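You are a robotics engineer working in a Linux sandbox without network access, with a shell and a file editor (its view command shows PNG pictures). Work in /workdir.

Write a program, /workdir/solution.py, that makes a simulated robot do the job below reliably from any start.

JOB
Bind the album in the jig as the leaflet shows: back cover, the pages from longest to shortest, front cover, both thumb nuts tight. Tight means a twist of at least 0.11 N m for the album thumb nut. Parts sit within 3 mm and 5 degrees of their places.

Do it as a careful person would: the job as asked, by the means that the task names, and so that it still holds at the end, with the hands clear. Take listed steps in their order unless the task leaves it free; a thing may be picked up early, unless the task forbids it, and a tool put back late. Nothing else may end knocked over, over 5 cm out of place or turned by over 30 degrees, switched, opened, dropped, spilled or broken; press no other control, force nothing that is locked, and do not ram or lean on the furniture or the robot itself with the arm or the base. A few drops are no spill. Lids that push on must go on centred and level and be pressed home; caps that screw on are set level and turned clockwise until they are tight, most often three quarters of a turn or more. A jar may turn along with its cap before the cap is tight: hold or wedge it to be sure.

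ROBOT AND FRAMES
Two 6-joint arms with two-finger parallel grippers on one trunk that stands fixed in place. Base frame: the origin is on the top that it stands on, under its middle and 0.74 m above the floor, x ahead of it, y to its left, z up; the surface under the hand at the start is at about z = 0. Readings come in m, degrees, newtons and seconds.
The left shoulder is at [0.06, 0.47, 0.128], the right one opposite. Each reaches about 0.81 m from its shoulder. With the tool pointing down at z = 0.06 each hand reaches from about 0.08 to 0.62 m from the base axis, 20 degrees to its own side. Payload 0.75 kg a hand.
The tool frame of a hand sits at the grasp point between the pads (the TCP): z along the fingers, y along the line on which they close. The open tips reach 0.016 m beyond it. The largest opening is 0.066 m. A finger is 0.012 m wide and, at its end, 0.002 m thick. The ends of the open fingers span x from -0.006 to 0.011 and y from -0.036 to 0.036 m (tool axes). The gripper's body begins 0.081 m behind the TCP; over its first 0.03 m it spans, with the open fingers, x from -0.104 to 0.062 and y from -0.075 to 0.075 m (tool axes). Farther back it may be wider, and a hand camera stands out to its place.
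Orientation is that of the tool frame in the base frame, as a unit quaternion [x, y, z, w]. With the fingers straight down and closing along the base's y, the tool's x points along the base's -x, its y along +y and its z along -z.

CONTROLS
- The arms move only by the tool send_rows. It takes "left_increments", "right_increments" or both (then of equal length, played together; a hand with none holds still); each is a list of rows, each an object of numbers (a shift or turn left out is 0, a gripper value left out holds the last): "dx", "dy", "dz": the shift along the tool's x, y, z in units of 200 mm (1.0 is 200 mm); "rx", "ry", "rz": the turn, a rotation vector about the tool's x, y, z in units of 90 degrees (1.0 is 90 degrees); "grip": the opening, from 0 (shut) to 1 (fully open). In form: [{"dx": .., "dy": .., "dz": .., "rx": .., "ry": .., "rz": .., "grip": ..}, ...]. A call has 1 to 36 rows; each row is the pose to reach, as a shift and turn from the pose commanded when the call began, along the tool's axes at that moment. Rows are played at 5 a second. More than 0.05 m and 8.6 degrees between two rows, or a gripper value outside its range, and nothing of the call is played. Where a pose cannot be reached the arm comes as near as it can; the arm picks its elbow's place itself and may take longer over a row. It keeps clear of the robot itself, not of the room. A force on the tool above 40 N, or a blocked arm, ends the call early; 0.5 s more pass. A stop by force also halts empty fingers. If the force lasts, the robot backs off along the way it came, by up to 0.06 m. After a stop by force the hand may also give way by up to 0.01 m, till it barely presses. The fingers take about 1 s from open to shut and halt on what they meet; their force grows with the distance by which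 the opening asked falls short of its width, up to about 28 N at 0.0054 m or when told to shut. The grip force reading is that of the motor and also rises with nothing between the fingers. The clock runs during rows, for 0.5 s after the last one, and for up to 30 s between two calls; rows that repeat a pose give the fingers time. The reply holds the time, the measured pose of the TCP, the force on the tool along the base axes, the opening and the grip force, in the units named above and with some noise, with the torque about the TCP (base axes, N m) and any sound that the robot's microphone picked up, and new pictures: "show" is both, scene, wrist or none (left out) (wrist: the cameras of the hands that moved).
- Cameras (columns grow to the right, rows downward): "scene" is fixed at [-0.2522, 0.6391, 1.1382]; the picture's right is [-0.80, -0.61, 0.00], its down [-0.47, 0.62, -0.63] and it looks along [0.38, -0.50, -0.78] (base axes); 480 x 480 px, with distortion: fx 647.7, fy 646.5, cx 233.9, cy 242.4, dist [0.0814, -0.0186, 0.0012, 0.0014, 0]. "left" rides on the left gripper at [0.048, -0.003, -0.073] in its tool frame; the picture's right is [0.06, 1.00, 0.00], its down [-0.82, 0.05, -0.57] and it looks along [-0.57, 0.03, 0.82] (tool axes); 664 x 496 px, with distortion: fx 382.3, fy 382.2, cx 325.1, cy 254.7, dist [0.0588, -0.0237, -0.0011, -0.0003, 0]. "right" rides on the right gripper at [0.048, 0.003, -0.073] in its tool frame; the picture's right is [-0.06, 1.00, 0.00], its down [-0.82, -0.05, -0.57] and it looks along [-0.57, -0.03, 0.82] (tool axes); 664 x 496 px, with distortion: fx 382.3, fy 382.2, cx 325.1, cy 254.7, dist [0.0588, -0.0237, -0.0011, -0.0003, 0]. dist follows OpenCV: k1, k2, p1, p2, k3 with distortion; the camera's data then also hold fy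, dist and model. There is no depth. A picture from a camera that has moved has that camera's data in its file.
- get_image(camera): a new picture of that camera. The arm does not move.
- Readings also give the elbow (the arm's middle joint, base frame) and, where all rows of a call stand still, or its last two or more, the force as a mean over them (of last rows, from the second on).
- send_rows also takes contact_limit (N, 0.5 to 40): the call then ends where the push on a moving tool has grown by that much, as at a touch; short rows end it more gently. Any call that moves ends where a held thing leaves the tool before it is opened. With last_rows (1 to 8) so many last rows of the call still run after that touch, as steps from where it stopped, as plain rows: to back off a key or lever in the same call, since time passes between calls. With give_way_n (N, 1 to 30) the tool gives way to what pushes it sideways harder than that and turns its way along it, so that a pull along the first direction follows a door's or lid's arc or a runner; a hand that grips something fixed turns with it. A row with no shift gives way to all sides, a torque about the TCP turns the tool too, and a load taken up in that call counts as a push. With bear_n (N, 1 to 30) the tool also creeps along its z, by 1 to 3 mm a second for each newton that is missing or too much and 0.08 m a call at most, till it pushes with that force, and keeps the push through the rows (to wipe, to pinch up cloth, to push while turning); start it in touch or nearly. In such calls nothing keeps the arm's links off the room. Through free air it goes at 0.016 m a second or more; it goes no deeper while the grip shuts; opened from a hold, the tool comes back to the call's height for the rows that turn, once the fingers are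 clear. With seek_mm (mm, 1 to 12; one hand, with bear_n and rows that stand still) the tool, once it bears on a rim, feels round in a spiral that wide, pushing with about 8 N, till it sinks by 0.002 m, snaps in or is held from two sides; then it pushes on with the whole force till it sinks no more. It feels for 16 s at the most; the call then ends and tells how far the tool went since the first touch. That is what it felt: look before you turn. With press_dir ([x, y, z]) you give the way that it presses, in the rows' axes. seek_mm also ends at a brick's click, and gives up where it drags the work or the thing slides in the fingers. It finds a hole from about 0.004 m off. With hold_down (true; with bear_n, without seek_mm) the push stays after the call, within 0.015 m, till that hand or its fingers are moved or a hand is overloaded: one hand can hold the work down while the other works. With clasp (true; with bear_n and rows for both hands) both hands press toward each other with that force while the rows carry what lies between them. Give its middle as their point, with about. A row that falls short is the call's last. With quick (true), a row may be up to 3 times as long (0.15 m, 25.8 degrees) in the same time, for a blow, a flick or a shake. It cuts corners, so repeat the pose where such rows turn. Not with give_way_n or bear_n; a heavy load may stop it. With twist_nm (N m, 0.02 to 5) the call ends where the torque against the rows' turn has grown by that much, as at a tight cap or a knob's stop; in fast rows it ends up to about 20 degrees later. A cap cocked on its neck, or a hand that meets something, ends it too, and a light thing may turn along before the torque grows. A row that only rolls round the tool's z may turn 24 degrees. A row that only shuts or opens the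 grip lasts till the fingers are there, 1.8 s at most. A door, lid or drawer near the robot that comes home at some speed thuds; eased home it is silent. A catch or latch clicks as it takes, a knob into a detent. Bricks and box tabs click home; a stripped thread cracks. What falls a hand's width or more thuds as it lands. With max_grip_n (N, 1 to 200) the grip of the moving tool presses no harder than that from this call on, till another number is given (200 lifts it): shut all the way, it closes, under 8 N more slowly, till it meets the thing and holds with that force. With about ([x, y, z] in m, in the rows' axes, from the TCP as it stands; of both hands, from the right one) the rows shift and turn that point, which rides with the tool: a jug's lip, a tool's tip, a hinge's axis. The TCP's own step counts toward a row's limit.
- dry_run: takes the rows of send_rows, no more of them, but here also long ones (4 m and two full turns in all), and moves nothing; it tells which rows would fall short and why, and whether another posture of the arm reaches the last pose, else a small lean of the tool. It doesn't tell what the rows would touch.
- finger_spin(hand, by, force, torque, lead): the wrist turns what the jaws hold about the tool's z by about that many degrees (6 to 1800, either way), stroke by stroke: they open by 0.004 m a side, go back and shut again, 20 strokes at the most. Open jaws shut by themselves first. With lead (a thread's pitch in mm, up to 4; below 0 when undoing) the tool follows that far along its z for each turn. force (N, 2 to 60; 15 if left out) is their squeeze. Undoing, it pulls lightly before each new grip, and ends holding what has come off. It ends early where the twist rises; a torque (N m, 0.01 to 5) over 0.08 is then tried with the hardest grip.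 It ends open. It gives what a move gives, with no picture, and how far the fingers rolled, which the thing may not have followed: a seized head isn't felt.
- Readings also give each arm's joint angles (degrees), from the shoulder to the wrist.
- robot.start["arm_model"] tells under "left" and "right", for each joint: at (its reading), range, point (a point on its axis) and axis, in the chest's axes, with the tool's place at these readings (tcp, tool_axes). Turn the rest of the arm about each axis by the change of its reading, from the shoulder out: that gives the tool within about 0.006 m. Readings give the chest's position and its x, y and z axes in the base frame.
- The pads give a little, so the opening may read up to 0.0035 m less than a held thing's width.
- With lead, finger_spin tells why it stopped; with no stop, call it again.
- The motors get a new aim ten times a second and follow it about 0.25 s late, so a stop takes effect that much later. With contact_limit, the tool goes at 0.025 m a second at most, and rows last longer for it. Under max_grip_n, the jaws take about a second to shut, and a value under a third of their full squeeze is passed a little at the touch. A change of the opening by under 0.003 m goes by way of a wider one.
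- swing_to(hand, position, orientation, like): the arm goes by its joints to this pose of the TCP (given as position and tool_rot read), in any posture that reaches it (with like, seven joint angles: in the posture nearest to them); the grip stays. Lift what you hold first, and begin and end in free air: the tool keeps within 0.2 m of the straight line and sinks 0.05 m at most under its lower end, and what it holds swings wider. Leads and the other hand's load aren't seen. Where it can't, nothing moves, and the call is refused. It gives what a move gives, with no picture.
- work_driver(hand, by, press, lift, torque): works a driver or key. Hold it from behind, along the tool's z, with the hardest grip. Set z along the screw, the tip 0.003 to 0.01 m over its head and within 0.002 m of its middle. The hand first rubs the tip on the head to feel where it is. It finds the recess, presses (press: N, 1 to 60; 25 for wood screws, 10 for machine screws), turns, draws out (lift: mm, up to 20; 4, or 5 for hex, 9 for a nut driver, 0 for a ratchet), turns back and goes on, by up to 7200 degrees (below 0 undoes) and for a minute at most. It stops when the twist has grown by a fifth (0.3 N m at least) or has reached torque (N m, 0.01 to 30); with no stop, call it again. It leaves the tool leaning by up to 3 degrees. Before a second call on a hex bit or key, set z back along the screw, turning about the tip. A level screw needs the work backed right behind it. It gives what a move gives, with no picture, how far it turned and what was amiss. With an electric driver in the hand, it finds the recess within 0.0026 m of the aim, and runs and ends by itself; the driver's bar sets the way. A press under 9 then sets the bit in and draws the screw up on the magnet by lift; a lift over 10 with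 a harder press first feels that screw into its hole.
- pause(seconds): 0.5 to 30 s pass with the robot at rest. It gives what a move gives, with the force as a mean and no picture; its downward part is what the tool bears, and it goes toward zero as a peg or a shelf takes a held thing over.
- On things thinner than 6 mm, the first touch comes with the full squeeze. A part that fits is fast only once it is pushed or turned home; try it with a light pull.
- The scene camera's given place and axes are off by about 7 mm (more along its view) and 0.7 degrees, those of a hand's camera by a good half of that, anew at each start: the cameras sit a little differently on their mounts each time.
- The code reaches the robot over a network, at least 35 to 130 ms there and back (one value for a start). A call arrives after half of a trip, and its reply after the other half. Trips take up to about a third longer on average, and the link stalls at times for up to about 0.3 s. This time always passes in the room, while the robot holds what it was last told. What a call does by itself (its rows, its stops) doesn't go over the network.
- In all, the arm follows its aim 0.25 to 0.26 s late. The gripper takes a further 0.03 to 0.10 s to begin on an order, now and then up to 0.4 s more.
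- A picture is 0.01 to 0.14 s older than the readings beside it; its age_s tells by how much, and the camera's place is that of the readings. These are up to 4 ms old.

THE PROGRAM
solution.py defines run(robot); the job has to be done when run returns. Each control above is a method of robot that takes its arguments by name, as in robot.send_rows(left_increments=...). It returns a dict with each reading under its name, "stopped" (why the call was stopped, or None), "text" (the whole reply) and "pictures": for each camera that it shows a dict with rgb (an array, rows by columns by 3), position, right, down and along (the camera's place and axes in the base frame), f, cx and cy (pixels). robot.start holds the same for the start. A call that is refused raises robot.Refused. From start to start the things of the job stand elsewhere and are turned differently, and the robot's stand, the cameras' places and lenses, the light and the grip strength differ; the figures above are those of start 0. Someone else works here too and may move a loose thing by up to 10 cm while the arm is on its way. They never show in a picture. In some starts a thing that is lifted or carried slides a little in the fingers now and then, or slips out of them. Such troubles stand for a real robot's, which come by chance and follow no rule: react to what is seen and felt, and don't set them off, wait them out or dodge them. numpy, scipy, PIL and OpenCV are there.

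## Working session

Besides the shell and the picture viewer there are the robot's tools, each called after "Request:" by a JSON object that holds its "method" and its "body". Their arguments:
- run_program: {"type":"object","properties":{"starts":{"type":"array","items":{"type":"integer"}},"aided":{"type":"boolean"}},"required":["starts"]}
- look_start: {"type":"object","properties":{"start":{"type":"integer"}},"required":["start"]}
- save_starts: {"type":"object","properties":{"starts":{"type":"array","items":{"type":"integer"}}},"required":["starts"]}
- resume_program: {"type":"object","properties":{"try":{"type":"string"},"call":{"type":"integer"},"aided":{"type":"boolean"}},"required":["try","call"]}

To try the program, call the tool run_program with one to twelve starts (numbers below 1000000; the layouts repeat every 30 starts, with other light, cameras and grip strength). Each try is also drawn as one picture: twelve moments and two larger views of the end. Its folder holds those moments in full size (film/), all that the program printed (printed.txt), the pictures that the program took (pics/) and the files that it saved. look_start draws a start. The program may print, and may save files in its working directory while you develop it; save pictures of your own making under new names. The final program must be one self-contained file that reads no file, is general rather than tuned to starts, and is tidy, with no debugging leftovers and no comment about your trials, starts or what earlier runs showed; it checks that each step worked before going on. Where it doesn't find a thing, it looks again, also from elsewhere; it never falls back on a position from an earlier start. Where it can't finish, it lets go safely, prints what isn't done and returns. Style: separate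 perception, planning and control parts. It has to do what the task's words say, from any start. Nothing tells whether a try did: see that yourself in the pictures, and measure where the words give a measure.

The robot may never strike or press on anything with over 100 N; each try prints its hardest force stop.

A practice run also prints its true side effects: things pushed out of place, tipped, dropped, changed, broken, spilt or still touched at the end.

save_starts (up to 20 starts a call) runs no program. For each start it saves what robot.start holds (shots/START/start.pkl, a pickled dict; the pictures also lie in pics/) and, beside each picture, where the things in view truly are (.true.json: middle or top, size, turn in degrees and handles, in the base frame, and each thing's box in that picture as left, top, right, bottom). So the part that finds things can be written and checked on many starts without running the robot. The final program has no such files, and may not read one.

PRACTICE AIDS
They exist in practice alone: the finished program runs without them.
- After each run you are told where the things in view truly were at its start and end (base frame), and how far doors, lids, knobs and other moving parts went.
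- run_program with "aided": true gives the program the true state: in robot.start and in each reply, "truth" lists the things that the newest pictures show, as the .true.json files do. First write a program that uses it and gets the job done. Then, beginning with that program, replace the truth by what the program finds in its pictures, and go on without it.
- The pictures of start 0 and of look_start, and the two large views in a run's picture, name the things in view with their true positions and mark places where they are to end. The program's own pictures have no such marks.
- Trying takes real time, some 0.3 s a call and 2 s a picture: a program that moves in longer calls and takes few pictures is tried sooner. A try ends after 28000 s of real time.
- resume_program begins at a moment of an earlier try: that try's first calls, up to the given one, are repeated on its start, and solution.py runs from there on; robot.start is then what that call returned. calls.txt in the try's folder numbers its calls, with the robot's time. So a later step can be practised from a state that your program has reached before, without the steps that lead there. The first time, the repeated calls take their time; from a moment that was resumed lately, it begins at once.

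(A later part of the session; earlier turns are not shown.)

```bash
        """Corrects where the posts stand within the play of the top sheet's holes."""
        album, post = self.album, make_post()
        top = inv(shot.camera()) @ album.pose
        others = self.around(shot, album) + [(Thing(album.name, album.solids[:1]), top)]
        posts = album.posts.copy()
        for k, (x, y) in enumerate(posts):
            fit = Fit(shot.view, post, top @ shift(x, y, BED_TOP - album.seat), spread(0.8, 0.1, 0.1, 0.1), others,
                      (6, 3, 2))
            if fit.share > 0.7 and fit.count >= 11:
                posts[k] = (inv(top) @ fit.at)[:2, 3]
        self.set_posts(posts, 1.3 * MM)

    def set_posts(self, posts, play):
        middles = binding_points(self.album)
        off = posts - middles
        self.album.posts = middles + unit(off) * np.minimum(np.linalg.norm(off, axis=1, keepdims=True), play)

    def post_tips(self):
        album = self.album
        return apply(album.pose, [(x, y, BED_TOP + POST_TOP - album.seat) for x, y in album.posts])

    def check_held(self, shot):
        """Measures how the held thing lies in the fingers; False if it is not seen there."""
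        thing = self.held
        expected, others = inv(shot.model.mount) @ self.held_at, self.around(shot, thing)
        for doubt, reaches in ((spread(3, 2, 2, 2), (12, 6, 3, 2)), (spread(8, 5, 8, 5), (45, 30, 20, 12, 6, 3, 2))):
            fit = Fit(shot.view, thing, expected, doubt, others, reaches)
            if fit.share > 0.7 and fit.count >= (12 if thing.is_round else 30):
                self.held_at = shot.model.mount @ fit.at
                return True
        return False

    def check_at(self, shot, thing, at):
        """Looks for a thing that was let go at this pose."""
        fit = Fit(shot.view, thing, inv(shot.camera()) @ at, spread(3, 3, 2, 2), self.around(shot, thing),
                  (20, 12, 6, 3, 2))
        if fit.share > 0.75 and fit.count > (20 if thing.is_round else 60):
            self.found_at(shot, thing, fit)
        return thing.landmark is not None

    def put_on_top(self, sheet, place):
        """Makes a sheet that is seen to be seated the album's top; place is where it was meant to lie."""
        old, at = self.album, level(*sheet.pose[:2, 3], sheet.seat, heading_of(sheet.pose))
        sheet.under = [solid.moved(shift(z=-sheet.seat) @ inv(flat(place)) @ flat(old.pose) @ shift(z=old.seat))
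                       for solid in old.solids + old.under]
        sheet.landmark.floor = sheet.seat
        self.things.remove(old)
        self.album = sheet
        self.set_posts(apply(inv(at) @ place, np.c_[binding_points(sheet), [0, 0]])[:, :2], 0.5 * MM * bool(sheet.holes))
        calibrate(self.sightings, 2)
E
python3 - <<'E'
p='/workdir/src/10_geometry.py'; s=open(p).read()
s=s.replace('''def lean_of(t):''','''def flat(t, z=0.0):
    """The level pose at this height, right under or over a pose."""
    return level(*t[:2, 3], z, heading_of(t))


def raised(t, height):
    return shift(z=height) @ t


def lean_of(t):''')
open(p,'w').write(s)
E
cat > src/50_planning.py <<'E'


# ======================================================================================
# Planning: where each part goes, and which hand takes it how
# ======================================================================================

SHEET_DEPTH, NUT_DEPTH = 12.5 * MM, 19.5 * MM   # from the TCP down to the underside of the held part
FINGERTIP = 16.8 * MM
CARRY_HEIGHT = 80 * MM                          # of the lowest point of the hand and its load
VIEW_HEIGHT = 115 * MM


def strain(model, *tools):
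    """How near the poses come to the limits of an arm; infinite where one is out of its reach."""
    kinematics, total = model.kinematics, 0.0
    for tool in tools:
        q = model.readings_for(tool)
        room = np.minimum(q - kinematics.limits[0], kinematics.limits[1] - q).min()
        bend = q[2] * kinematics.sense[2] - kinematics.crook
        if room < 5 * DEG or bend < 16 * DEG:
            return np.inf
        total += max(0, 1 - room / (25 * DEG)) ** 2 + 4 * max(0, 1 - bend / (50 * DEG)) ** 2
    return total


class Grip:
    """An arm and the pose of its fingers in the part's frame; lean tips the part while it is put down."""

    def __init__(self, side, tool, cost, lean=0.0):
        self.side, self.tool, self.cost, self.lean = side, tool, cost, lean


def resting(thing, model):
    """A thing's pose as an arm is to take it: level if it nearly is, and facing away from the shoulder if round."""
    if thing.is_round:
        return facing_out(model, thing.pose[:3, 3])
    return flat(thing.pose, thing.pose[2, 3]) if lean_of(thing.pose) < 3 * DEG else thing.pose


def facing_out(model, point):
    x, y, _ = point - model.kinematics.shoulder
    return level(*point, np.arctan2(y, x))


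def sheet_place(scene, sheet, heading):
    """Where a sheet belongs: the back cover in the jig about this way round, the others with holes round the posts."""
    if sheet is scene.sheets[0]:
        jig = flat(scene.album.pose, sheet.seat)
        return jig @ turn("z", 0 if np.cos(heading_of(jig) - heading) > 0 else np.pi)
    first, second = scene.post_tips()[:, :2]
    x, y = second - first
    return level(*(first + second) / 2, sheet.seat, np.arctan2(y, x)) @ shift(*-binding_points(sheet).mean(0))


def tipped(place, lean):
    """The place, tipped about the line of the holes."""
    return place @ shift(y=HOLES_FROM_MIDDLE) @ turn("x", lean) @ shift(y=-HOLES_FROM_MIDDLE)


def plan_sheet(models, sheet, place):
    """The easiest grip with which one arm can take a sheet across its width and lower it at the place."""
    between_holes = binding_points(sheet)[:, 0].mean()
    grips = []
    for lean in (0, 5, -5, 10, -10, 15, -15):
        low = tipped(place, lean * DEG)
        high = raised(low, CARRY_HEIGHT + 5 * MM - place[2, 3])
        for side, model in models.items():
            start = resting(sheet, model)
            for flip in (0, np.pi):
                for along in np.arange(-18, 19, 9) * MM:
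                    for pitch in np.arange(-20, 26, 5) * DEG:
                        tool = hand_pose(along, 0, 0, flip, pitch) @ shift(z=-SHEET_DEPTH)
                        cost = strain(model, high @ tool, low @ tool, start @ tool, raised(start, 70 * MM) @ tool)
                        cost += (pitch / (15 * DEG)) ** 2 + ((along - between_holes / 3) / (25 * MM)) ** 2
                        grips.append(Grip(side, tool, cost + (lean / 6) ** 2, lean * DEG))
        best = min(grips, key=lambda grip: grip.cost)
        if best.cost < 4:
            break
    return best


def plan_nut(models, nut, target, pitches=(0,)):
    """The easiest grip with which one arm can take a nut and set it down upright at a point."""
    grips = []
    for side, model in models.items():
        start, end = resting(nut, model), facing_out(model, target)
        for pitch in np.array(pitches) * DEG:
            tool = shift(z=NUT_DEPTH - FINGERTIP) @ hand_pose(0, 0, 0, 0, pitch) @ shift(z=-FINGERTIP)
            cost = strain(model, start @ tool, raised(start, 70 * MM) @ tool, end @ tool,
                          raised(end, CARRY_HEIGHT - target[2]) @ tool)
            grips.append(Grip(side, tool, cost + (pitch / (15 * DEG)) ** 2))
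    return min(grips, key=lambda grip: grip.cost)


def plan_album(models, scene):
    """The album's heading: flush end to the left as in the leaflet, if the arms can work well that way."""
    def cost(heading):
        first = flat(scene.album.pose) @ turn("z", heading - heading_of(scene.album.pose))
        total = 3 * np.sin(heading)
        for sheet in scene.sheets[:2] + scene.sheets[-2:-1]:
            if sheet.landmark:
                along = (binding_points(scene.sheets[0]) - binding_points(sheet))[0, 0]
                total += plan_sheet(models, sheet, first @ shift(along, 0, sheet.seat)).cost / 3
        return total

    return min((heading_of(scene.album.pose) + flip for flip in (0, np.pi)), key=cost)


def view_from(model, tool, points, slopes):
    """The nearest pose in reach, level with a tool pose, that shows a point in one of these directions.

    A direction is given by its slopes against the fingers: ahead of the camera, and aside."""
    camera = (tool @ model.mount)[:3, 3]
    poses = []
    for point in points:
        for ahead, aside in slopes:
            ray = tool[:3, :3] @ (-ahead, aside, 1)
            poses.append(shift(*(point - camera - ray * (point - camera)[2] / ray[2])) @ tool)
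    for share in (1, 0.7, 0.4):
        for other in sorted(poses, key=lambda other: distance(other, tool)):
            other = tool + share * (other - tool)
            if np.isfinite(strain(model, other)):
                return other
    return tool


def survey_poses(side):
    """Views over an arm's half of the table, with the wrist in many postures."""
    s = 1 if side == "left" else -1
    return [hand_pose(x, s * y, z, s * heading * DEG, pitch * DEG) for x, y, z, heading, pitch in (
        (0.19, 0.36, 0.23, 0, -12), (0.18, 0.17, 0.23, 0, -12), (0.28, 0.10, 0.19, -90, -5),
        (0.27, 0.16, 0.16, 60, -10), (0.30, 0.33, 0.15, -30, -15))]


def search_poses(models, near):
    """Pairs of an arm and a pose to look from: round the point where a thing was last, then over the whole table."""
    pairs = []
    for side in sorted(models, key=lambda side: np.linalg.norm(models[side].kinematics.shoulder - near)):
        model = models[side]
        for swing, back, height in ((0, 0.06, 0.17), (-50, 0.05, 0.14), (50, 0.05, 0.14)):
            ground = flat(facing_out(model, near)) @ turn("z", swing * DEG)
            pairs.append((side, ground @ hand_pose(-back, 0, height, 0)))
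    pairs += [(side, tool) for side in dict(pairs) for tool in survey_poses(side)]
    return [(side, tool) for side, tool in pairs if np.isfinite(strain(models[side], tool))]


def parking_pose(side):
    return hand_pose(0.28, 0.47 if side == "left" else -0.47, 0.2, 0)
E
cat > src/60_control.py <<'E'


# ======================================================================================
# Control: moving one arm to true poses through its soft, sticky joints
# ======================================================================================

class Trouble(Exception):
    """A step did not work out."""


class Arm:
    TRAIL = np.array([0.19, 0.55, 0.45, 0.1, 0.05, 0.2]) * DEG      # how far a moving joint lags behind its aim
    SLACK = np.array([0.06, 0.05, 0.1, 0.15, 0.1, 0.25]) * DEG      # errors too small to correct
    FULL_OPENING = 66 * MM

    def __init__(self, robot, side):
        self.robot, self.side = robot, side
        start = robot.start
        self.kinematics = Kinematics(start["arm_model"][side], np.array(start["chest position"]))
        self.read(start)
        picture = start["pictures"][side]
        axes = Rotation.from_matrix(np.array([picture[key] for key in ("right", "down", "along")]).T)
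        mount = inv(self.kinematics.forward(self.q)) @ pose(axes.as_matrix(), picture["position"])
        self.model = ArmModel(self.kinematics, mount)
        self.aim, self.way = self.q.copy(), np.zeros(6)
        self.white, self.parked = None, False

    def read(self, reply):
        rotation = Rotation.from_quat(reply[self.side + "_tool_rot"]).as_matrix()
        self.q = self.kinematics.inverse(pose(rotation, reply[self.side + "_position"]))
        self.gap = reply[self.side + "_finger_gap"]
        return reply

    def tool(self):
        return self.model.tool(self.q)

    def picture(self):
        self.read(self.robot.pause(seconds=0.5))
        return View(self.robot.get_image(camera=self.side)["pictures"][self.side])

    def shot(self, view, q, gap):
        view.sort_materials(self.white, inv(self.model.mount), gap)
        return Shot(self.model, q, view)

    def look(self):
        view = self.picture()
        return self.shot(view, self.q, self.gap)

    def send(self, rows):
        self.parked = False
        reply = self.read(self.robot.send_rows(**{self.side + "_increments": rows}))
        if reply["stopped"]:
            self.aim, self.way = self.q.copy(), np.zeros(6)
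            raise Trouble(f"the {self.side} arm stopped: {reply['stopped']}")

    def set_opening(self, gap):
        self.send([{"grip": float(np.clip(gap / self.FULL_OPENING, 0, 1))}] * 2)

    def spin(self, degrees, pitch, torque):
        """Screws on what is between the fingers; returns the reply's text."""
        reply = self.read(self.robot.finger_spin(hand=self.side, by=degrees, lead=pitch / MM, torque=torque))
        self.aim, self.way = self.q.copy(), np.zeros(6)
        return reply["text"]

    def drive(self, aim, stride):
        """Moves the aim there in a straight line, easing in and out, by at most this much a row."""
        origin = self.aim
        ends = self.kinematics.forward(np.array([origin, aim]))
        swing = abs(aim - origin)[[0, 3, 5]].sum() + abs((aim - origin)[[1, 2, 4]].sum())
        length = max(distance(*ends) / stride, swing / (7 * DEG))
        shares = np.interp(np.linspace(0, 1, int(length * 1.25) + 2)[1:], (0, 0.2, 0.8, 1), (0, 0.125, 0.875, 1))
        path = self.kinematics.forward(origin + shares[:, None] * (aim - origin))
        path[:, :3, 3] = ends[0, :3, 3] + shares[:, None] * (ends[1] - ends[0])[:3, 3]
        path = np.concatenate([path, path[-1:]])
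        for first in range(0, len(path), 36):
            part = path[first:first + 36]
            steps = unstep(inv(self.kinematics.forward(self.aim)) @ part) / np.repeat((0.2, 90 * DEG), 3)
            self.aim = self.kinematics.inverse(part[-1])
            self.send([dict(zip(("dx", "dy", "dz", "rx", "ry", "rz"), map(float, row))) for row in steps])

    def move(self, tool, stride=35 * MM):
        """One move to a pose. Each joint's aim leads as far as it does now, and crosses the play where it reverses."""
        twist = unstep(inv(tool) @ self.tool())[3:]
        twist = np.clip(twist, -0.3 * DEG, 0.3 * DEG) * (abs(twist) < 0.6 * DEG)
        goal = self.model.readings_for(tool @ step(np.r_[0, 0, 0, twist]))
        needed = abs(goal - self.q) > self.SLACK
        way = np.where(needed, np.sign(goal - self.q), self.way)
        lead = np.clip(self.aim - self.q + self.TRAIL * (way - self.way), -2.5 * DEG, 2.5 * DEG)
        self.way = way
        self.drive(np.where(needed, goal + lead, self.aim), stride)

    def miss(self, tool):
        """How far the fingers are beside a pose, a turn counting at 30 mm, and how far above it."""
        now = self.tool()
        beside = np.hypot(np.linalg.norm((now - tool)[:2, 3]), 30 * MM * np.linalg.norm(unstep(inv(now) @ tool)[3:]))
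        return beside, now[2, 3] - tool[2, 3]

    def lower(self, tool, stride=7 * MM):
        """Goes down to a pose in short, corrected steps; returns how far above it something held the hand up."""
        stuck = 0
        while stuck < 2:
            height = self.miss(tool)[1]
            if height < 1 * MM:
                break
            wanted = height / np.ceil(height / stride)
            self.move(raised(tool, height - wanted), 8 * MM)
            stuck = stuck + 1 if height - self.miss(tool)[1] < 0.3 * wanted else 0
        return self.miss(tool)[1]

    def line_up(self, tool, tolerance):
        """Creeps down towards a pose until the fingers are right above it. Joints that keep their way run true."""
        for _ in range(4):
            self.lower(raised(tool, 5 * MM))
            for _ in range(6):
                beside, height = self.miss(tool)
                if beside < tolerance:
                    return
                if height < 0.5 * MM:
                    break
                self.move(raised(tool, height - 1.5 * MM))
            self.move(raised(tool, 20 * MM))
        raise Trouble(f"the {self.side} hand could not be lined up")

    def rise(self, height):
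        """Lifts the TCP straight up to at least this height."""
        tool = self.tool()
        if tool[2, 3] < height - 3 * MM:
            self.move(raised(tool, height - tool[2, 3]), 15 * MM)

    def travel(self, tool, depth=FINGERTIP):
        """Goes to a pose in free air; depth is how far the fingers or their load reach down below the TCP."""
        if np.linalg.norm((self.tool() - tool)[:2, 3]) > 15 * MM:
            self.rise(CARRY_HEIGHT + depth)
        self.move(tool)

    def park(self):
        if not self.parked:
            self.travel(parking_pose(self.side))
            self.parked = True
E
cat > src/70_job.py <<'E'


# ======================================================================================
# The job
# ======================================================================================

ATTEMPTS = 7
THREAD_PITCH, TIGHT = 1 * MM, 0.16


class Binder:
    def __init__(self, robot):
        self.arms = {side: Arm(robot, side) for side in ("left", "right")}
        self.models = {side: arm.model for side, arm in self.arms.items()}
        self.scene = Scene()
        self.heading = None         # of the album
        self.holder, self.taken_from = None, None
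        self.to_do = self.scene.sheets + self.scene.nuts
        self.free_posts = [0, 1]

    def use(self, side):
        """The arm of this side, with the other one out of its way."""
        self.arms["right" if side == "left" else "left"].park()
        return self.arms[side]

    # ---- looking ----

    def survey(self):
        shots = []
        for side in ("right", "left"):
            arm, taken = self.use(side), []
            for tool in survey_poses(side):
                arm.travel(tool)
                taken.append((arm.picture(), arm.q, arm.gap))
            arm.white = np.median([view.white() for view, _, _ in taken], 0)
            arm.model.mount = fit_fingers([(view, gap) for view, _, gap in taken], arm.model.mount)
            shots += [arm.shot(*entry) for entry in taken]
        self.scene.first_sight(shots)
        for thing in self.scene.things:
            any(thing.landmark or self.scene.find(shot, thing) for shot in shots)

    def locate(self, thing):
        """Looks for a thing from one place after another, unless it is known where it is."""
        if thing.landmark:
            return
        near = np.array([0.25, 0, 0]) if thing.last_pose is None else thing.last_pose[:3, 3]
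        for side, tool in search_poses(self.models, near):
            arm = self.use(side)
            arm.travel(tool)
            shot = arm.look()
            if self.scene.find(shot, thing):
                return
        raise Trouble(f"the {thing.name} is not found")

    def see(self, shot, thing, afresh=False):
        """Makes sure that the picture shows a thing about where it was."""
        before = thing.pose
        if before is None or thing not in self.scene.notice(shot, thing if afresh else None):
            thing.lose()
            raise Trouble(f"the {thing.name} is not seen where it was")
        if distance(before, thing.pose) > 10 * MM:
            raise Trouble(f"the {thing.name} has moved")

    def see_album(self, arm, tool):
        """Measures the album with the empty hand, held as it will be for the next part."""
        scene = self.scene
        middle = scene.post_tips().mean(0) if len(scene.album.posts) else scene.album.pose[:3, 3]
        arm.travel(view_from(arm.model, raised(tool, VIEW_HEIGHT - tool[2, 3]), [middle], [(0.42, 0)]))
        self.see(arm.look(), scene.album, afresh=True)

    def see_held(self):
        shot = self.holder.look()
        if not self.scene.check_held(shot):
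            raise Trouble(f"the {self.scene.held.name} is not seen in the fingers")
        return shot

    # ---- handling ----

    def pick(self, arm, thing, grip):
        def tool():
            wanted = resting(thing, arm.model) @ grip.tool
            return raised(wanted, max(0, FINGERTIP - 1 * MM - wanted[2, 3]))

        width = 2 * NUT_RADIUS if thing.is_round else SHEET_WIDTH
        arm.travel(raised(tool(), max(70 * MM, CARRY_HEIGHT + FINGERTIP - tool()[2, 3])))
        self.see(arm.look(), thing)
        arm.move(raised(tool(), 28 * MM), 20 * MM)
        self.see(arm.look(), thing)
        arm.line_up(raised(tool(), (14 if thing.is_round else 8) * MM), 1.5 * MM)
        if arm.lower(tool()) > 7 * MM:
            raise Trouble(f"the fingers did not get down to the {thing.name}")
        held_at = inv(arm.tool()) @ resting(thing, arm.model)
        held_at[1, 3] = 0
        thing.lose()
        self.holder, self.taken_from = arm, arm.tool()
        self.scene.held, self.scene.held_at = thing, held_at
        arm.set_opening(0)
        if not width - 6 * MM < arm.gap < width + 3 * MM:
            raise Trouble(f"the fingers did not close on the {thing.name}")
        arm.rise(arm.tool()[2, 3] + 20 * MM)
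        self.see_held()

    def carry(self, tool):
        """Travels with the held part, keeping its lowest corner above everything."""
        load = apply(self.holder.tool() @ self.scene.held_at, self.scene.held.corners())
        self.holder.travel(tool, max(FINGERTIP, self.holder.tool()[2, 3] - load[:, 2].min()))

    def release(self):
        """Lets go, draws the hand up and looks where the part has come to lie."""
        arm, thing = self.holder, self.scene.held
        thing.last_pose = arm.tool() @ self.scene.held_at
        self.holder, self.scene.held = None, None
        arm.set_opening(2 * NUT_RADIUS + 12 * MM if thing.is_round else arm.FULL_OPENING)
        arm.rise(VIEW_HEIGHT)
        if thing.is_round:
            arm.set_opening(arm.FULL_OPENING)
        return arm, thing

    def recover(self):
        """Brings both hands back to open and empty; a part that is still held goes back where it was taken."""
        arm = self.holder
        if arm and arm.gap > 10 * MM:
            self.carry(raised(self.taken_from, max(70 * MM, CARRY_HEIGHT + FINGERTIP - self.taken_from[2, 3])))
            arm.move(raised(self.taken_from, 20 * MM), 20 * MM)
            arm.lower(raised(self.taken_from, 1 * MM))
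        if arm:
            self.release()

    # ---- the steps ----

    def stack(self, sheet):
        scene = self.scene
        self.locate(sheet)
        self.locate(scene.album)
        if self.heading is None:
            self.heading = plan_album(self.models, scene)
        if not self.is_seated(sheet):
            place = sheet_place(scene, sheet, self.heading)
            grip = plan_sheet(self.models, sheet, place)
            if not np.isfinite(grip.cost):
                raise Trouble(f"no arm reaches both the {sheet.name} and the jig")
            arm = self.use(grip.side)
            self.see_album(arm, place @ grip.tool)
            self.pick(arm, sheet, grip)
            self.lay_in(arm, sheet, grip.lean)
            self.release()
            scene.check_at(arm.look(), sheet, sheet_place(scene, sheet, self.heading))
            if not self.is_seated(sheet):
                raise Trouble(f"the {sheet.name} is not seated")
        scene.put_on_top(sheet, sheet_place(scene, sheet, self.heading))

    def is_seated(self, sheet):
        if not sheet.landmark:
            return False
        off = unstep(inv(sheet_place(self.scene, sheet, self.heading)) @ sheet.pose)
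        return (abs(off) < spread(3.5, 1.8, 2.5, 3.5)).all()

    def lay_in(self, arm, sheet, lean):
        """Lowers the held sheet into the jig or over the posts, to where it can be let go."""
        scene = self.scene

        def wanted(height):
            return raised(tipped(sheet_place(scene, sheet, self.heading), lean), height - sheet.seat)

        def tool(height):
            return wanted(height) @ inv(scene.held_at)

        def follows(height):
            self.see_held()
            off = unstep(inv(wanted(height)) @ arm.tool() @ scene.held_at)
            return off[2] < 2.5 * MM and np.linalg.norm(off[3:5]) < 4 * DEG

        entry = BED_TOP + (POST_TOP if sheet.holes else 5 * MM)
        for _ in range(3):
            marks = scene.post_tips() if sheet.holes else apply(scene.album.pose, box((-0.085, 0.085), [0], [entry]))
            above = tool(CARRY_HEIGHT + 5 * MM)
            self.carry(view_from(arm.model, above, marks, [(0.24, -0.55), (0.24, 0.55)]))
            self.see(self.see_held(), scene.album)
            if not np.isfinite(strain(arm.model, tool(entry), tool(entry + 25 * MM))):
                raise Trouble(f"the {sheet.name} lies badly in the fingers")
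            arm.move(tool(entry + 27 * MM))
            arm.lower(tool(entry + 13 * MM))
            self.see_held()
            arm.line_up(tool(entry + 3 * MM), 1.0 * MM)
            tips_below = FINGERTIP - scene.held_at[2, 3] + 1.5 * MM
            end = sheet.seat + (max(tips_below, 0) + 60 * MM * max(0, np.sin(lean)) if sheet.holes else 0)
            midway = max(entry - 6.5 * MM, end)
            arm.lower(tool(midway), 5 * MM)
            if follows(midway) and (midway - end < 2 * MM or arm.lower(tool(end), 9 * MM) < 3 * MM):
                return
            print(f"the {sheet.name} is caught; lifting it again")
            arm.rise(CARRY_HEIGHT + FINGERTIP)
            self.see_held()
        raise Trouble(f"the {sheet.name} does not go down")

    def fasten(self, nut):
        raise SystemExit

    def bind(self):
        if not self.scene.sightings:
            self.survey()
        while self.to_do:
            part = self.to_do[0]
            for _ in range(ATTEMPTS):
                try:
                    self.recover()
                    self.fasten(part) if part.is_round else self.stack(part)
                    break
                except Trouble as trouble:
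                    print(trouble)
            else:
                break
            self.to_do = self.to_do[1:]
        self.recover()
        for arm in self.arms.values():
            arm.park()
        if self.to_do:
            print("not done:", ", ".join(part.name for part in self.to_do))


def run(robot):
    Binder(robot).bind()
E
python3 - <<'E'
p='/workdir/dev/debug.py'; s=open(p).read()
s=s.replace("def _not(s, r, b, shot):","def _not(s, r, b, shot, *a):").replace("_not, lambda s, shot:","_not, lambda s, shot, *a:")
s=s.replace('''_wrap(Scene, "find"''','''_wrap(Scene, "check_at", lambda s, r, b, shot, *a: (_fl(b), _draw(shot.view), _say("  check_at", r)), lambda s, *a: len(_fits))
_wrap(Scene, "measure_posts", lambda s, r, b, shot: _say("  posts", (s.album.posts - binding_points(s.album)).ravel() / MM))
_wrap(Scene, "find"''')
s=s.replace('''_run = run
''','''import sys as _sys, types as _types
_m = _sys.modules["sol"] = _types.ModuleType("sol")
for _k, _v in list(globals().items()):
    if isinstance(_v, type) and _v.__module__ == Binder.__module__ and _v is not Binder: setattr(_m, _k, _v); _v.__module__ = "sol"
_m.Binder = Binder; Binder.__module__ = "sol"
def _dump(s):
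    r = s.arms["left"].robot
    for a in s.arms.values(): a.robot = None
    _pk.dump(s, open("state_%04d.pkl" % _D["calls"], "wb"))
    for a in s.arms.values(): a.robot = r
for _n in ("stack", "fasten"): _wrap(Binder, _n, None, lambda s, part: (_dump(s), _say("STEP", part.name)))
_run = run
if "_STATE" in globals():
    def _run(robot):
        import base64, zlib
        b = _D["binder"] = _pk.loads(zlib.decompress(base64.b64decode(_STATE))); _D["calls"] = _CALL; _D["last"] = robot.start
        for a in b.arms.values(): a.robot = robot
        b.bind()
''').replace("    except Exception:","    except BaseException:")
open(p,'w').write(s)
E
cat > build.sh <<'E'
#!/bin/bash
# build.sh [final] | [resume RUN CALL] [extra files]
cd /workdir
if [ "$1" = final ]; then cat src/*.py > solution.py
elif [ "$1" = resume ]; then
  python3 -c "import base64,zlib;print('\n_CALL=$3\n_STATE=%r'%base64.b64encode(zlib.compress(open('runs/$2/state_%04d.pkl'%$3,'rb').read())))" > view/state.py
  shift 3; cat src/*.py view/state.py "$@" dev/debug.py > solution.py
else cat src/*.py "$@" dev/debug.py > solution.py; fi
python3 -m py_compile solution.py && wc -l solution.py
E
grep -n "headings = " src/30_perception.py; grep -n "SHEET_THICKNESS" src/*.py; ./build.sh; python3 -m pyflakes solution.py 2>/dev/null | head
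```

```text
301:    headings = [0] if thing.is_round else np.arange(0, 360 if thing.under else 180, 6)
1460 solution.py
```

```bash
cd /workdir && ls && cat build.sh && wc -l src/*.py dev/*.py && cat src/00*.py src/10_geometry.py src/20_things.py
```

```text
__pycache__
build.sh
dev
pics
runs
shots
solution.py
src
start0
tools
view
#!/bin/bash
# build.sh [final] | [resume RUN CALL] [extra files]
cd /workdir
if [ "$1" = final ]; then cat src/*.py > solution.py
elif [ "$1" = resume ]; then
  python3 -c "import base64,zlib;print('\n_CALL=$3\n_STATE=%r'%base64.b64encode(zlib.compress(open('runs/$2/state_%04d.pkl'%$3,'rb').read())))" > view/state.py
  shift 3; cat src/*.py view/state.py "$@" dev/debug.py > solution.py
else cat src/*.py "$@" dev/debug.py > solution.py; fi
python3 -m py_compile solution.py && wc -l solution.py
  130 src/10_geometry.py
  110 src/20_things.py
  325 src/30_perception.py
   93 src/40_calibration.py
  190 src/45_scene.py
  148 src/50_planning.py
  139 src/60_control.py
  222 src/70_job.py
   43 dev/ctl_test.py
  103 dev/debug.py
 1503 total
import numpy as np
import cv2
from scipy.optimize import least_squares
from scipy.spatial import ConvexHull
from scipy.spatial.transform import Rotation

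MM = 0.001
DEG = np.pi / 180


# ======================================================================================
# Geometry: poses are 4 x 4 matrices (or stacks of them), in metres and radians
# ======================================================================================

inv = np.linalg.inv


def pose(rot=np.eye(3), pos=(0, 0, 0)):
    t = np.zeros(np.broadcast_shapes(np.shape(rot)[:-2], np.shape(pos)[:-1]) + (4, 4))
    t[..., :3, :3], t[..., :3, 3], t[..., 3, 3] = rot, pos, 1
    return t


def shift(x=0.0, y=0.0, z=0.0):
    return pose(pos=(x, y, z))


def turn(axis, angle):
    i, j = {"x": (1, 2), "y": (2, 0), "z": (0, 1)}[axis]
    t = np.zeros(np.shape(angle) + (4, 4)) + np.eye(4)
    t[..., i, i] = t[..., j, j] = np.cos(angle)
    t[..., j, i], t[..., i, j] = np.sin(angle), -np.sin(angle)
    return t


def level(x, y, z, heading):
    return shift(x, y, z) @ turn("z", heading)


def step(v):
    """The pose that is shifted by v[:3] and turned by the rotation vector v[3:]."""
    v = np.array(v, float)
    return pose(Rotation.from_rotvec(v[..., 3:]).as_matrix(), v[..., :3])


def unstep(t):
    return np.concatenate([t[..., :3, 3], Rotation.from_matrix(t[..., :3, :3].copy()).as_rotvec()], -1)


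def apply(t, points):
    return np.asarray(points, float) @ t[:3, :3].T + t[:3, 3]


def unit(v):
    return v / (np.linalg.norm(v, axis=-1, keepdims=True) + 1e-12)


def heading_of(t):
    return np.arctan2(t[1, 0], t[0, 0])


def flat(t, z=0.0):
    """The level pose at this height, right under or over a pose."""
    return level(*t[:2, 3], z, heading_of(t))


def raised(t, height):
    return shift(z=height) @ t


def lean_of(t):
    return np.arccos(np.clip(abs(t[2, 2]), 0, 1))


def wrap(angle):
    return (angle + np.pi) % (2 * np.pi) - np.pi


def distance(a, b):
    return np.linalg.norm(a[:3, 3] - b[:3, 3])


def spread(xy, z, tilt, yaw):
    """Standard deviations of a pose, given in millimetres and degrees."""
    return np.array([xy * MM, xy * MM, z * MM, tilt * DEG, tilt * DEG, yaw * DEG])


def hand_pose(x, y, z, heading, pitch=0.0):
    """Fingers down, the camera facing along the heading; a pitch swings the fingers that way."""
    return level(x, y, z, heading) @ turn("y", np.pi - pitch)


class Kinematics:
    """Closed-form model of one arm, with the link lengths and joint senses of its arm_model."""

    JOINTS = [0, 1, 3, 4, 5, 6]

    def __init__(self, model, chest):
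        at = np.array(model["at"])[self.JOINTS] * DEG
        points = np.array(model["point"])[self.JOINTS] + chest
        axes = np.array(model["axis"])[self.JOINTS]
        tcp = np.array(model["tcp"]) + chest
        for k in range(6):
            back = shift(*points[k]) @ step(np.r_[0, 0, 0, -at[k] * unit(axes[k])]) @ shift(*-points[k])
            points[k + 1:], tcp = apply(back, points[k + 1:]), apply(back, tcp)
            axes[k + 1:] = axes[k + 1:] @ back[:3, :3].T
        self.sense = np.sign(axes[range(6), [2, 1, 1, 2, 1, 2]])
        self.limits = np.array(model["range"])[self.JOINTS].T * DEG
        self.shoulder = points[1]
        self.upper = np.hypot(*(points[2] - points[1])[[0, 2]])
        self.crook = np.arctan2(*(points[2] - points[1])[[0, 2]])
        self.fore = np.linalg.norm(points[4] - points[2])
        self.hand = np.linalg.norm(tcp - points[4])

    def forward(self, q):
        a = (q * self.sense).T
        return (shift(*self.shoulder) @ turn("z", a[0]) @ turn("y", a[1] + self.crook) @ shift(z=self.upper)
                @ turn("y", a[2] - self.crook) @ shift(z=self.fore)
                @ turn("z", a[3]) @ turn("y", a[4]) @ turn("z", a[5]) @ shift(z=self.hand))

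    def inverse(self, t):
        """The elbow-up joint angles of a pose; beyond the arm's length, those of the stretched arm."""
        w = t[:3, 3] - self.hand * t[:3, 2] - self.shoulder
        bend = np.arccos(np.clip((w @ w - self.upper ** 2 - self.fore ** 2) / (2 * self.upper * self.fore), -1, 1))
        swing = np.arctan2(w[1], w[0])
        lift = (np.arctan2(np.hypot(w[0], w[1]), w[2]) - self.crook
                - np.arctan2(self.fore * np.sin(bend), self.upper + self.fore * np.cos(bend)))
        r = (turn("z", swing) @ turn("y", lift + bend + self.crook)).T @ t
        wrist = [np.arctan2(r[1, 2], r[0, 2]), np.arccos(np.clip(r[2, 2], -1, 1)), np.arctan2(r[2, 1], -r[2, 0])]
        return np.r_[swing, lift, bend + self.crook, wrist] * self.sense


# ======================================================================================
# The things of the job. Each has its origin in the middle of its underside.
# ======================================================================================

SHEETS = [("back cover", "brown", 176 * MM), ("purple page", "purple", 168 * MM), ("blue page", "blue", 158 * MM),
          ("green page", "green", 148 * MM), ("yellow page", "gold", 138 * MM), ("orange page", "orange", 128 * MM),
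          ("red page", "red", 118 * MM), ("front cover", "cream", 108 * MM)]
SHEET_WIDTH, PAGE_THICKNESS, BACK_THICKNESS = 56 * MM, 3 * MM, 4.5 * MM
HOLES_FROM_END, HOLES_FROM_MIDDLE, HOLE_RADIUS = (24 * MM, 84 * MM), 19 * MM, 3.85 * MM
POST_RADIUS, THREAD_START, POST_TOP = 3 * MM, 23 * MM, 35 * MM
NUT_RADIUS, NUT_HEIGHT, NUT_BORE = 11 * MM, 14 * MM, 3 * MM
BED_TOP, RAIL_TOP, BOARD_TOP = 22.2 * MM, 16 * MM, 6 * MM


class Solid:
    """A convex body of one material, or of None where it mirrors what is around it."""

    def __init__(self, material, points):
        self.material, self.points = material, np.array(points, float)
        self.planes = np.unique(ConvexHull(self.points).equations.round(9), axis=0)

    def moved(self, t):
        return Solid(self.material, apply(t, self.points))

    def hit(self, origins, directions):
        """How far along each ray the body begins; infinite where the ray misses it."""
        slope = directions @ self.planes[:, :3].T
        height = origins @ self.planes[:, :3].T + self.planes[:, 3]
        along = -height / np.where(slope == 0, 1e-12, slope)
        enter = np.where(slope < 0, along, -np.inf).max(-1)
        leave = np.where(slope >= 0, along, np.inf).min(-1)
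        return np.where((enter < leave) & (enter > 0), enter, np.inf)


def box(xs, ys, zs):
    return [(x, y, z) for x in xs for y in ys for z in zs]


def circle(x, y, z, radius, count=32):
    angles = np.arange(count) * 2 * np.pi / count
    return np.c_[x + radius * np.cos(angles), y + radius * np.sin(angles), np.full(count, z)]


class Thing:
    """Solids with holes (x, y, z, radius) in their top faces. Its pose is None while it is not found.

    The seat is the height at which it lies in the finished album. Once it is the album's top, it
    carries the rest of the album under it, and the posts (x, y) are where they come through it."""

    def __init__(self, name, solids, holes=(), seat=0.0, is_round=False):
        self.name, self.solids, self.holes = name, list(solids), list(holes)
        self.seat, self.is_round = seat, is_round
        self.under, self.posts = [], np.zeros((0, 2))
        self.landmark, self.last_pose = None, None

    @property
    def pose(self):
        return self.landmark.pose if self.landmark else None

    def lose(self):
        if self.landmark:
            self.landmark, self.last_pose = None, self.pose

    def corners(self):
        return np.vstack([solid.points for solid in self.solids + self.under])


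def binding_points(sheet):
    """The middles (x, y) of a sheet's two holes or posts, the one near its flush end first."""
    return np.array([(sheet.solids[0].points[:, 0].min() + x, HOLES_FROM_MIDDLE) for x in HOLES_FROM_END])


def make_post():
    foot, thread, neck = (circle(0, 0, z, POST_RADIUS, 16) for z in (BACK_THICKNESS, THREAD_START, POST_TOP - 3 * MM))
    tip = circle(0, 0, POST_TOP, POST_RADIUS / 2, 16)
    return Thing("post", [Solid(None, np.vstack([foot, thread])), Solid("gold", np.vstack([thread, neck, tip]))])


def make_sheet(number, name, material, length):
    thickness = PAGE_THICKNESS if number else BACK_THICKNESS
    plate = box((-length / 2, length / 2), (-SHEET_WIDTH / 2, SHEET_WIDTH / 2), (0, thickness))
    sheet = Thing(name, [Solid(material, plate)], seat=BED_TOP + BACK_THICKNESS + number * PAGE_THICKNESS - thickness)
    if number:
        sheet.holes = [(x, y, thickness, HOLE_RADIUS) for x, y in binding_points(sheet)]
    else:
        sheet.posts = binding_points(sheet)
        sheet.solids += [solid.moved(shift(x, y)) for x, y in sheet.posts for solid in make_post().solids]
    return sheet


def make_nut(name):
    body = Solid("gold", np.vstack([circle(0, 0, z, NUT_RADIUS) for z in (0, NUT_HEIGHT)]))
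    seat = BED_TOP + BACK_THICKNESS + (len(SHEETS) - 1) * PAGE_THICKNESS
    return Thing(name, [body], [(0, 0, NUT_HEIGHT, NUT_BORE)], seat, is_round=True)


def make_jig():
    def wood(*boxes):
        return Solid("wood", np.vstack([box(*spans) for spans in boxes]) * MM)

    solids = [wood([(-88, 88), (-19, 19), (10.2, BED_TOP / MM)])]
    for e in (-1, 1):
        solids.append(wood([(89.1 * e, 97.2 * e), (-36.1, 36.1), (10.2, 25.9)],
                           [(90.2 * e, 97.2 * e), (-36.1, 36.1), [27]]))
        for s in (-1, 1):
            solids.append(wood([(76.4 * e, 89.1 * e), (28.9 * s, 36.1 * s), (10.2, 25.9)],
                               [(76.4 * e, 89.1 * e), (30 * s, 36.1 * s), [27]]))
    return Thing("jig", solids)cat: 'src/00*.py': No such file or directory
```

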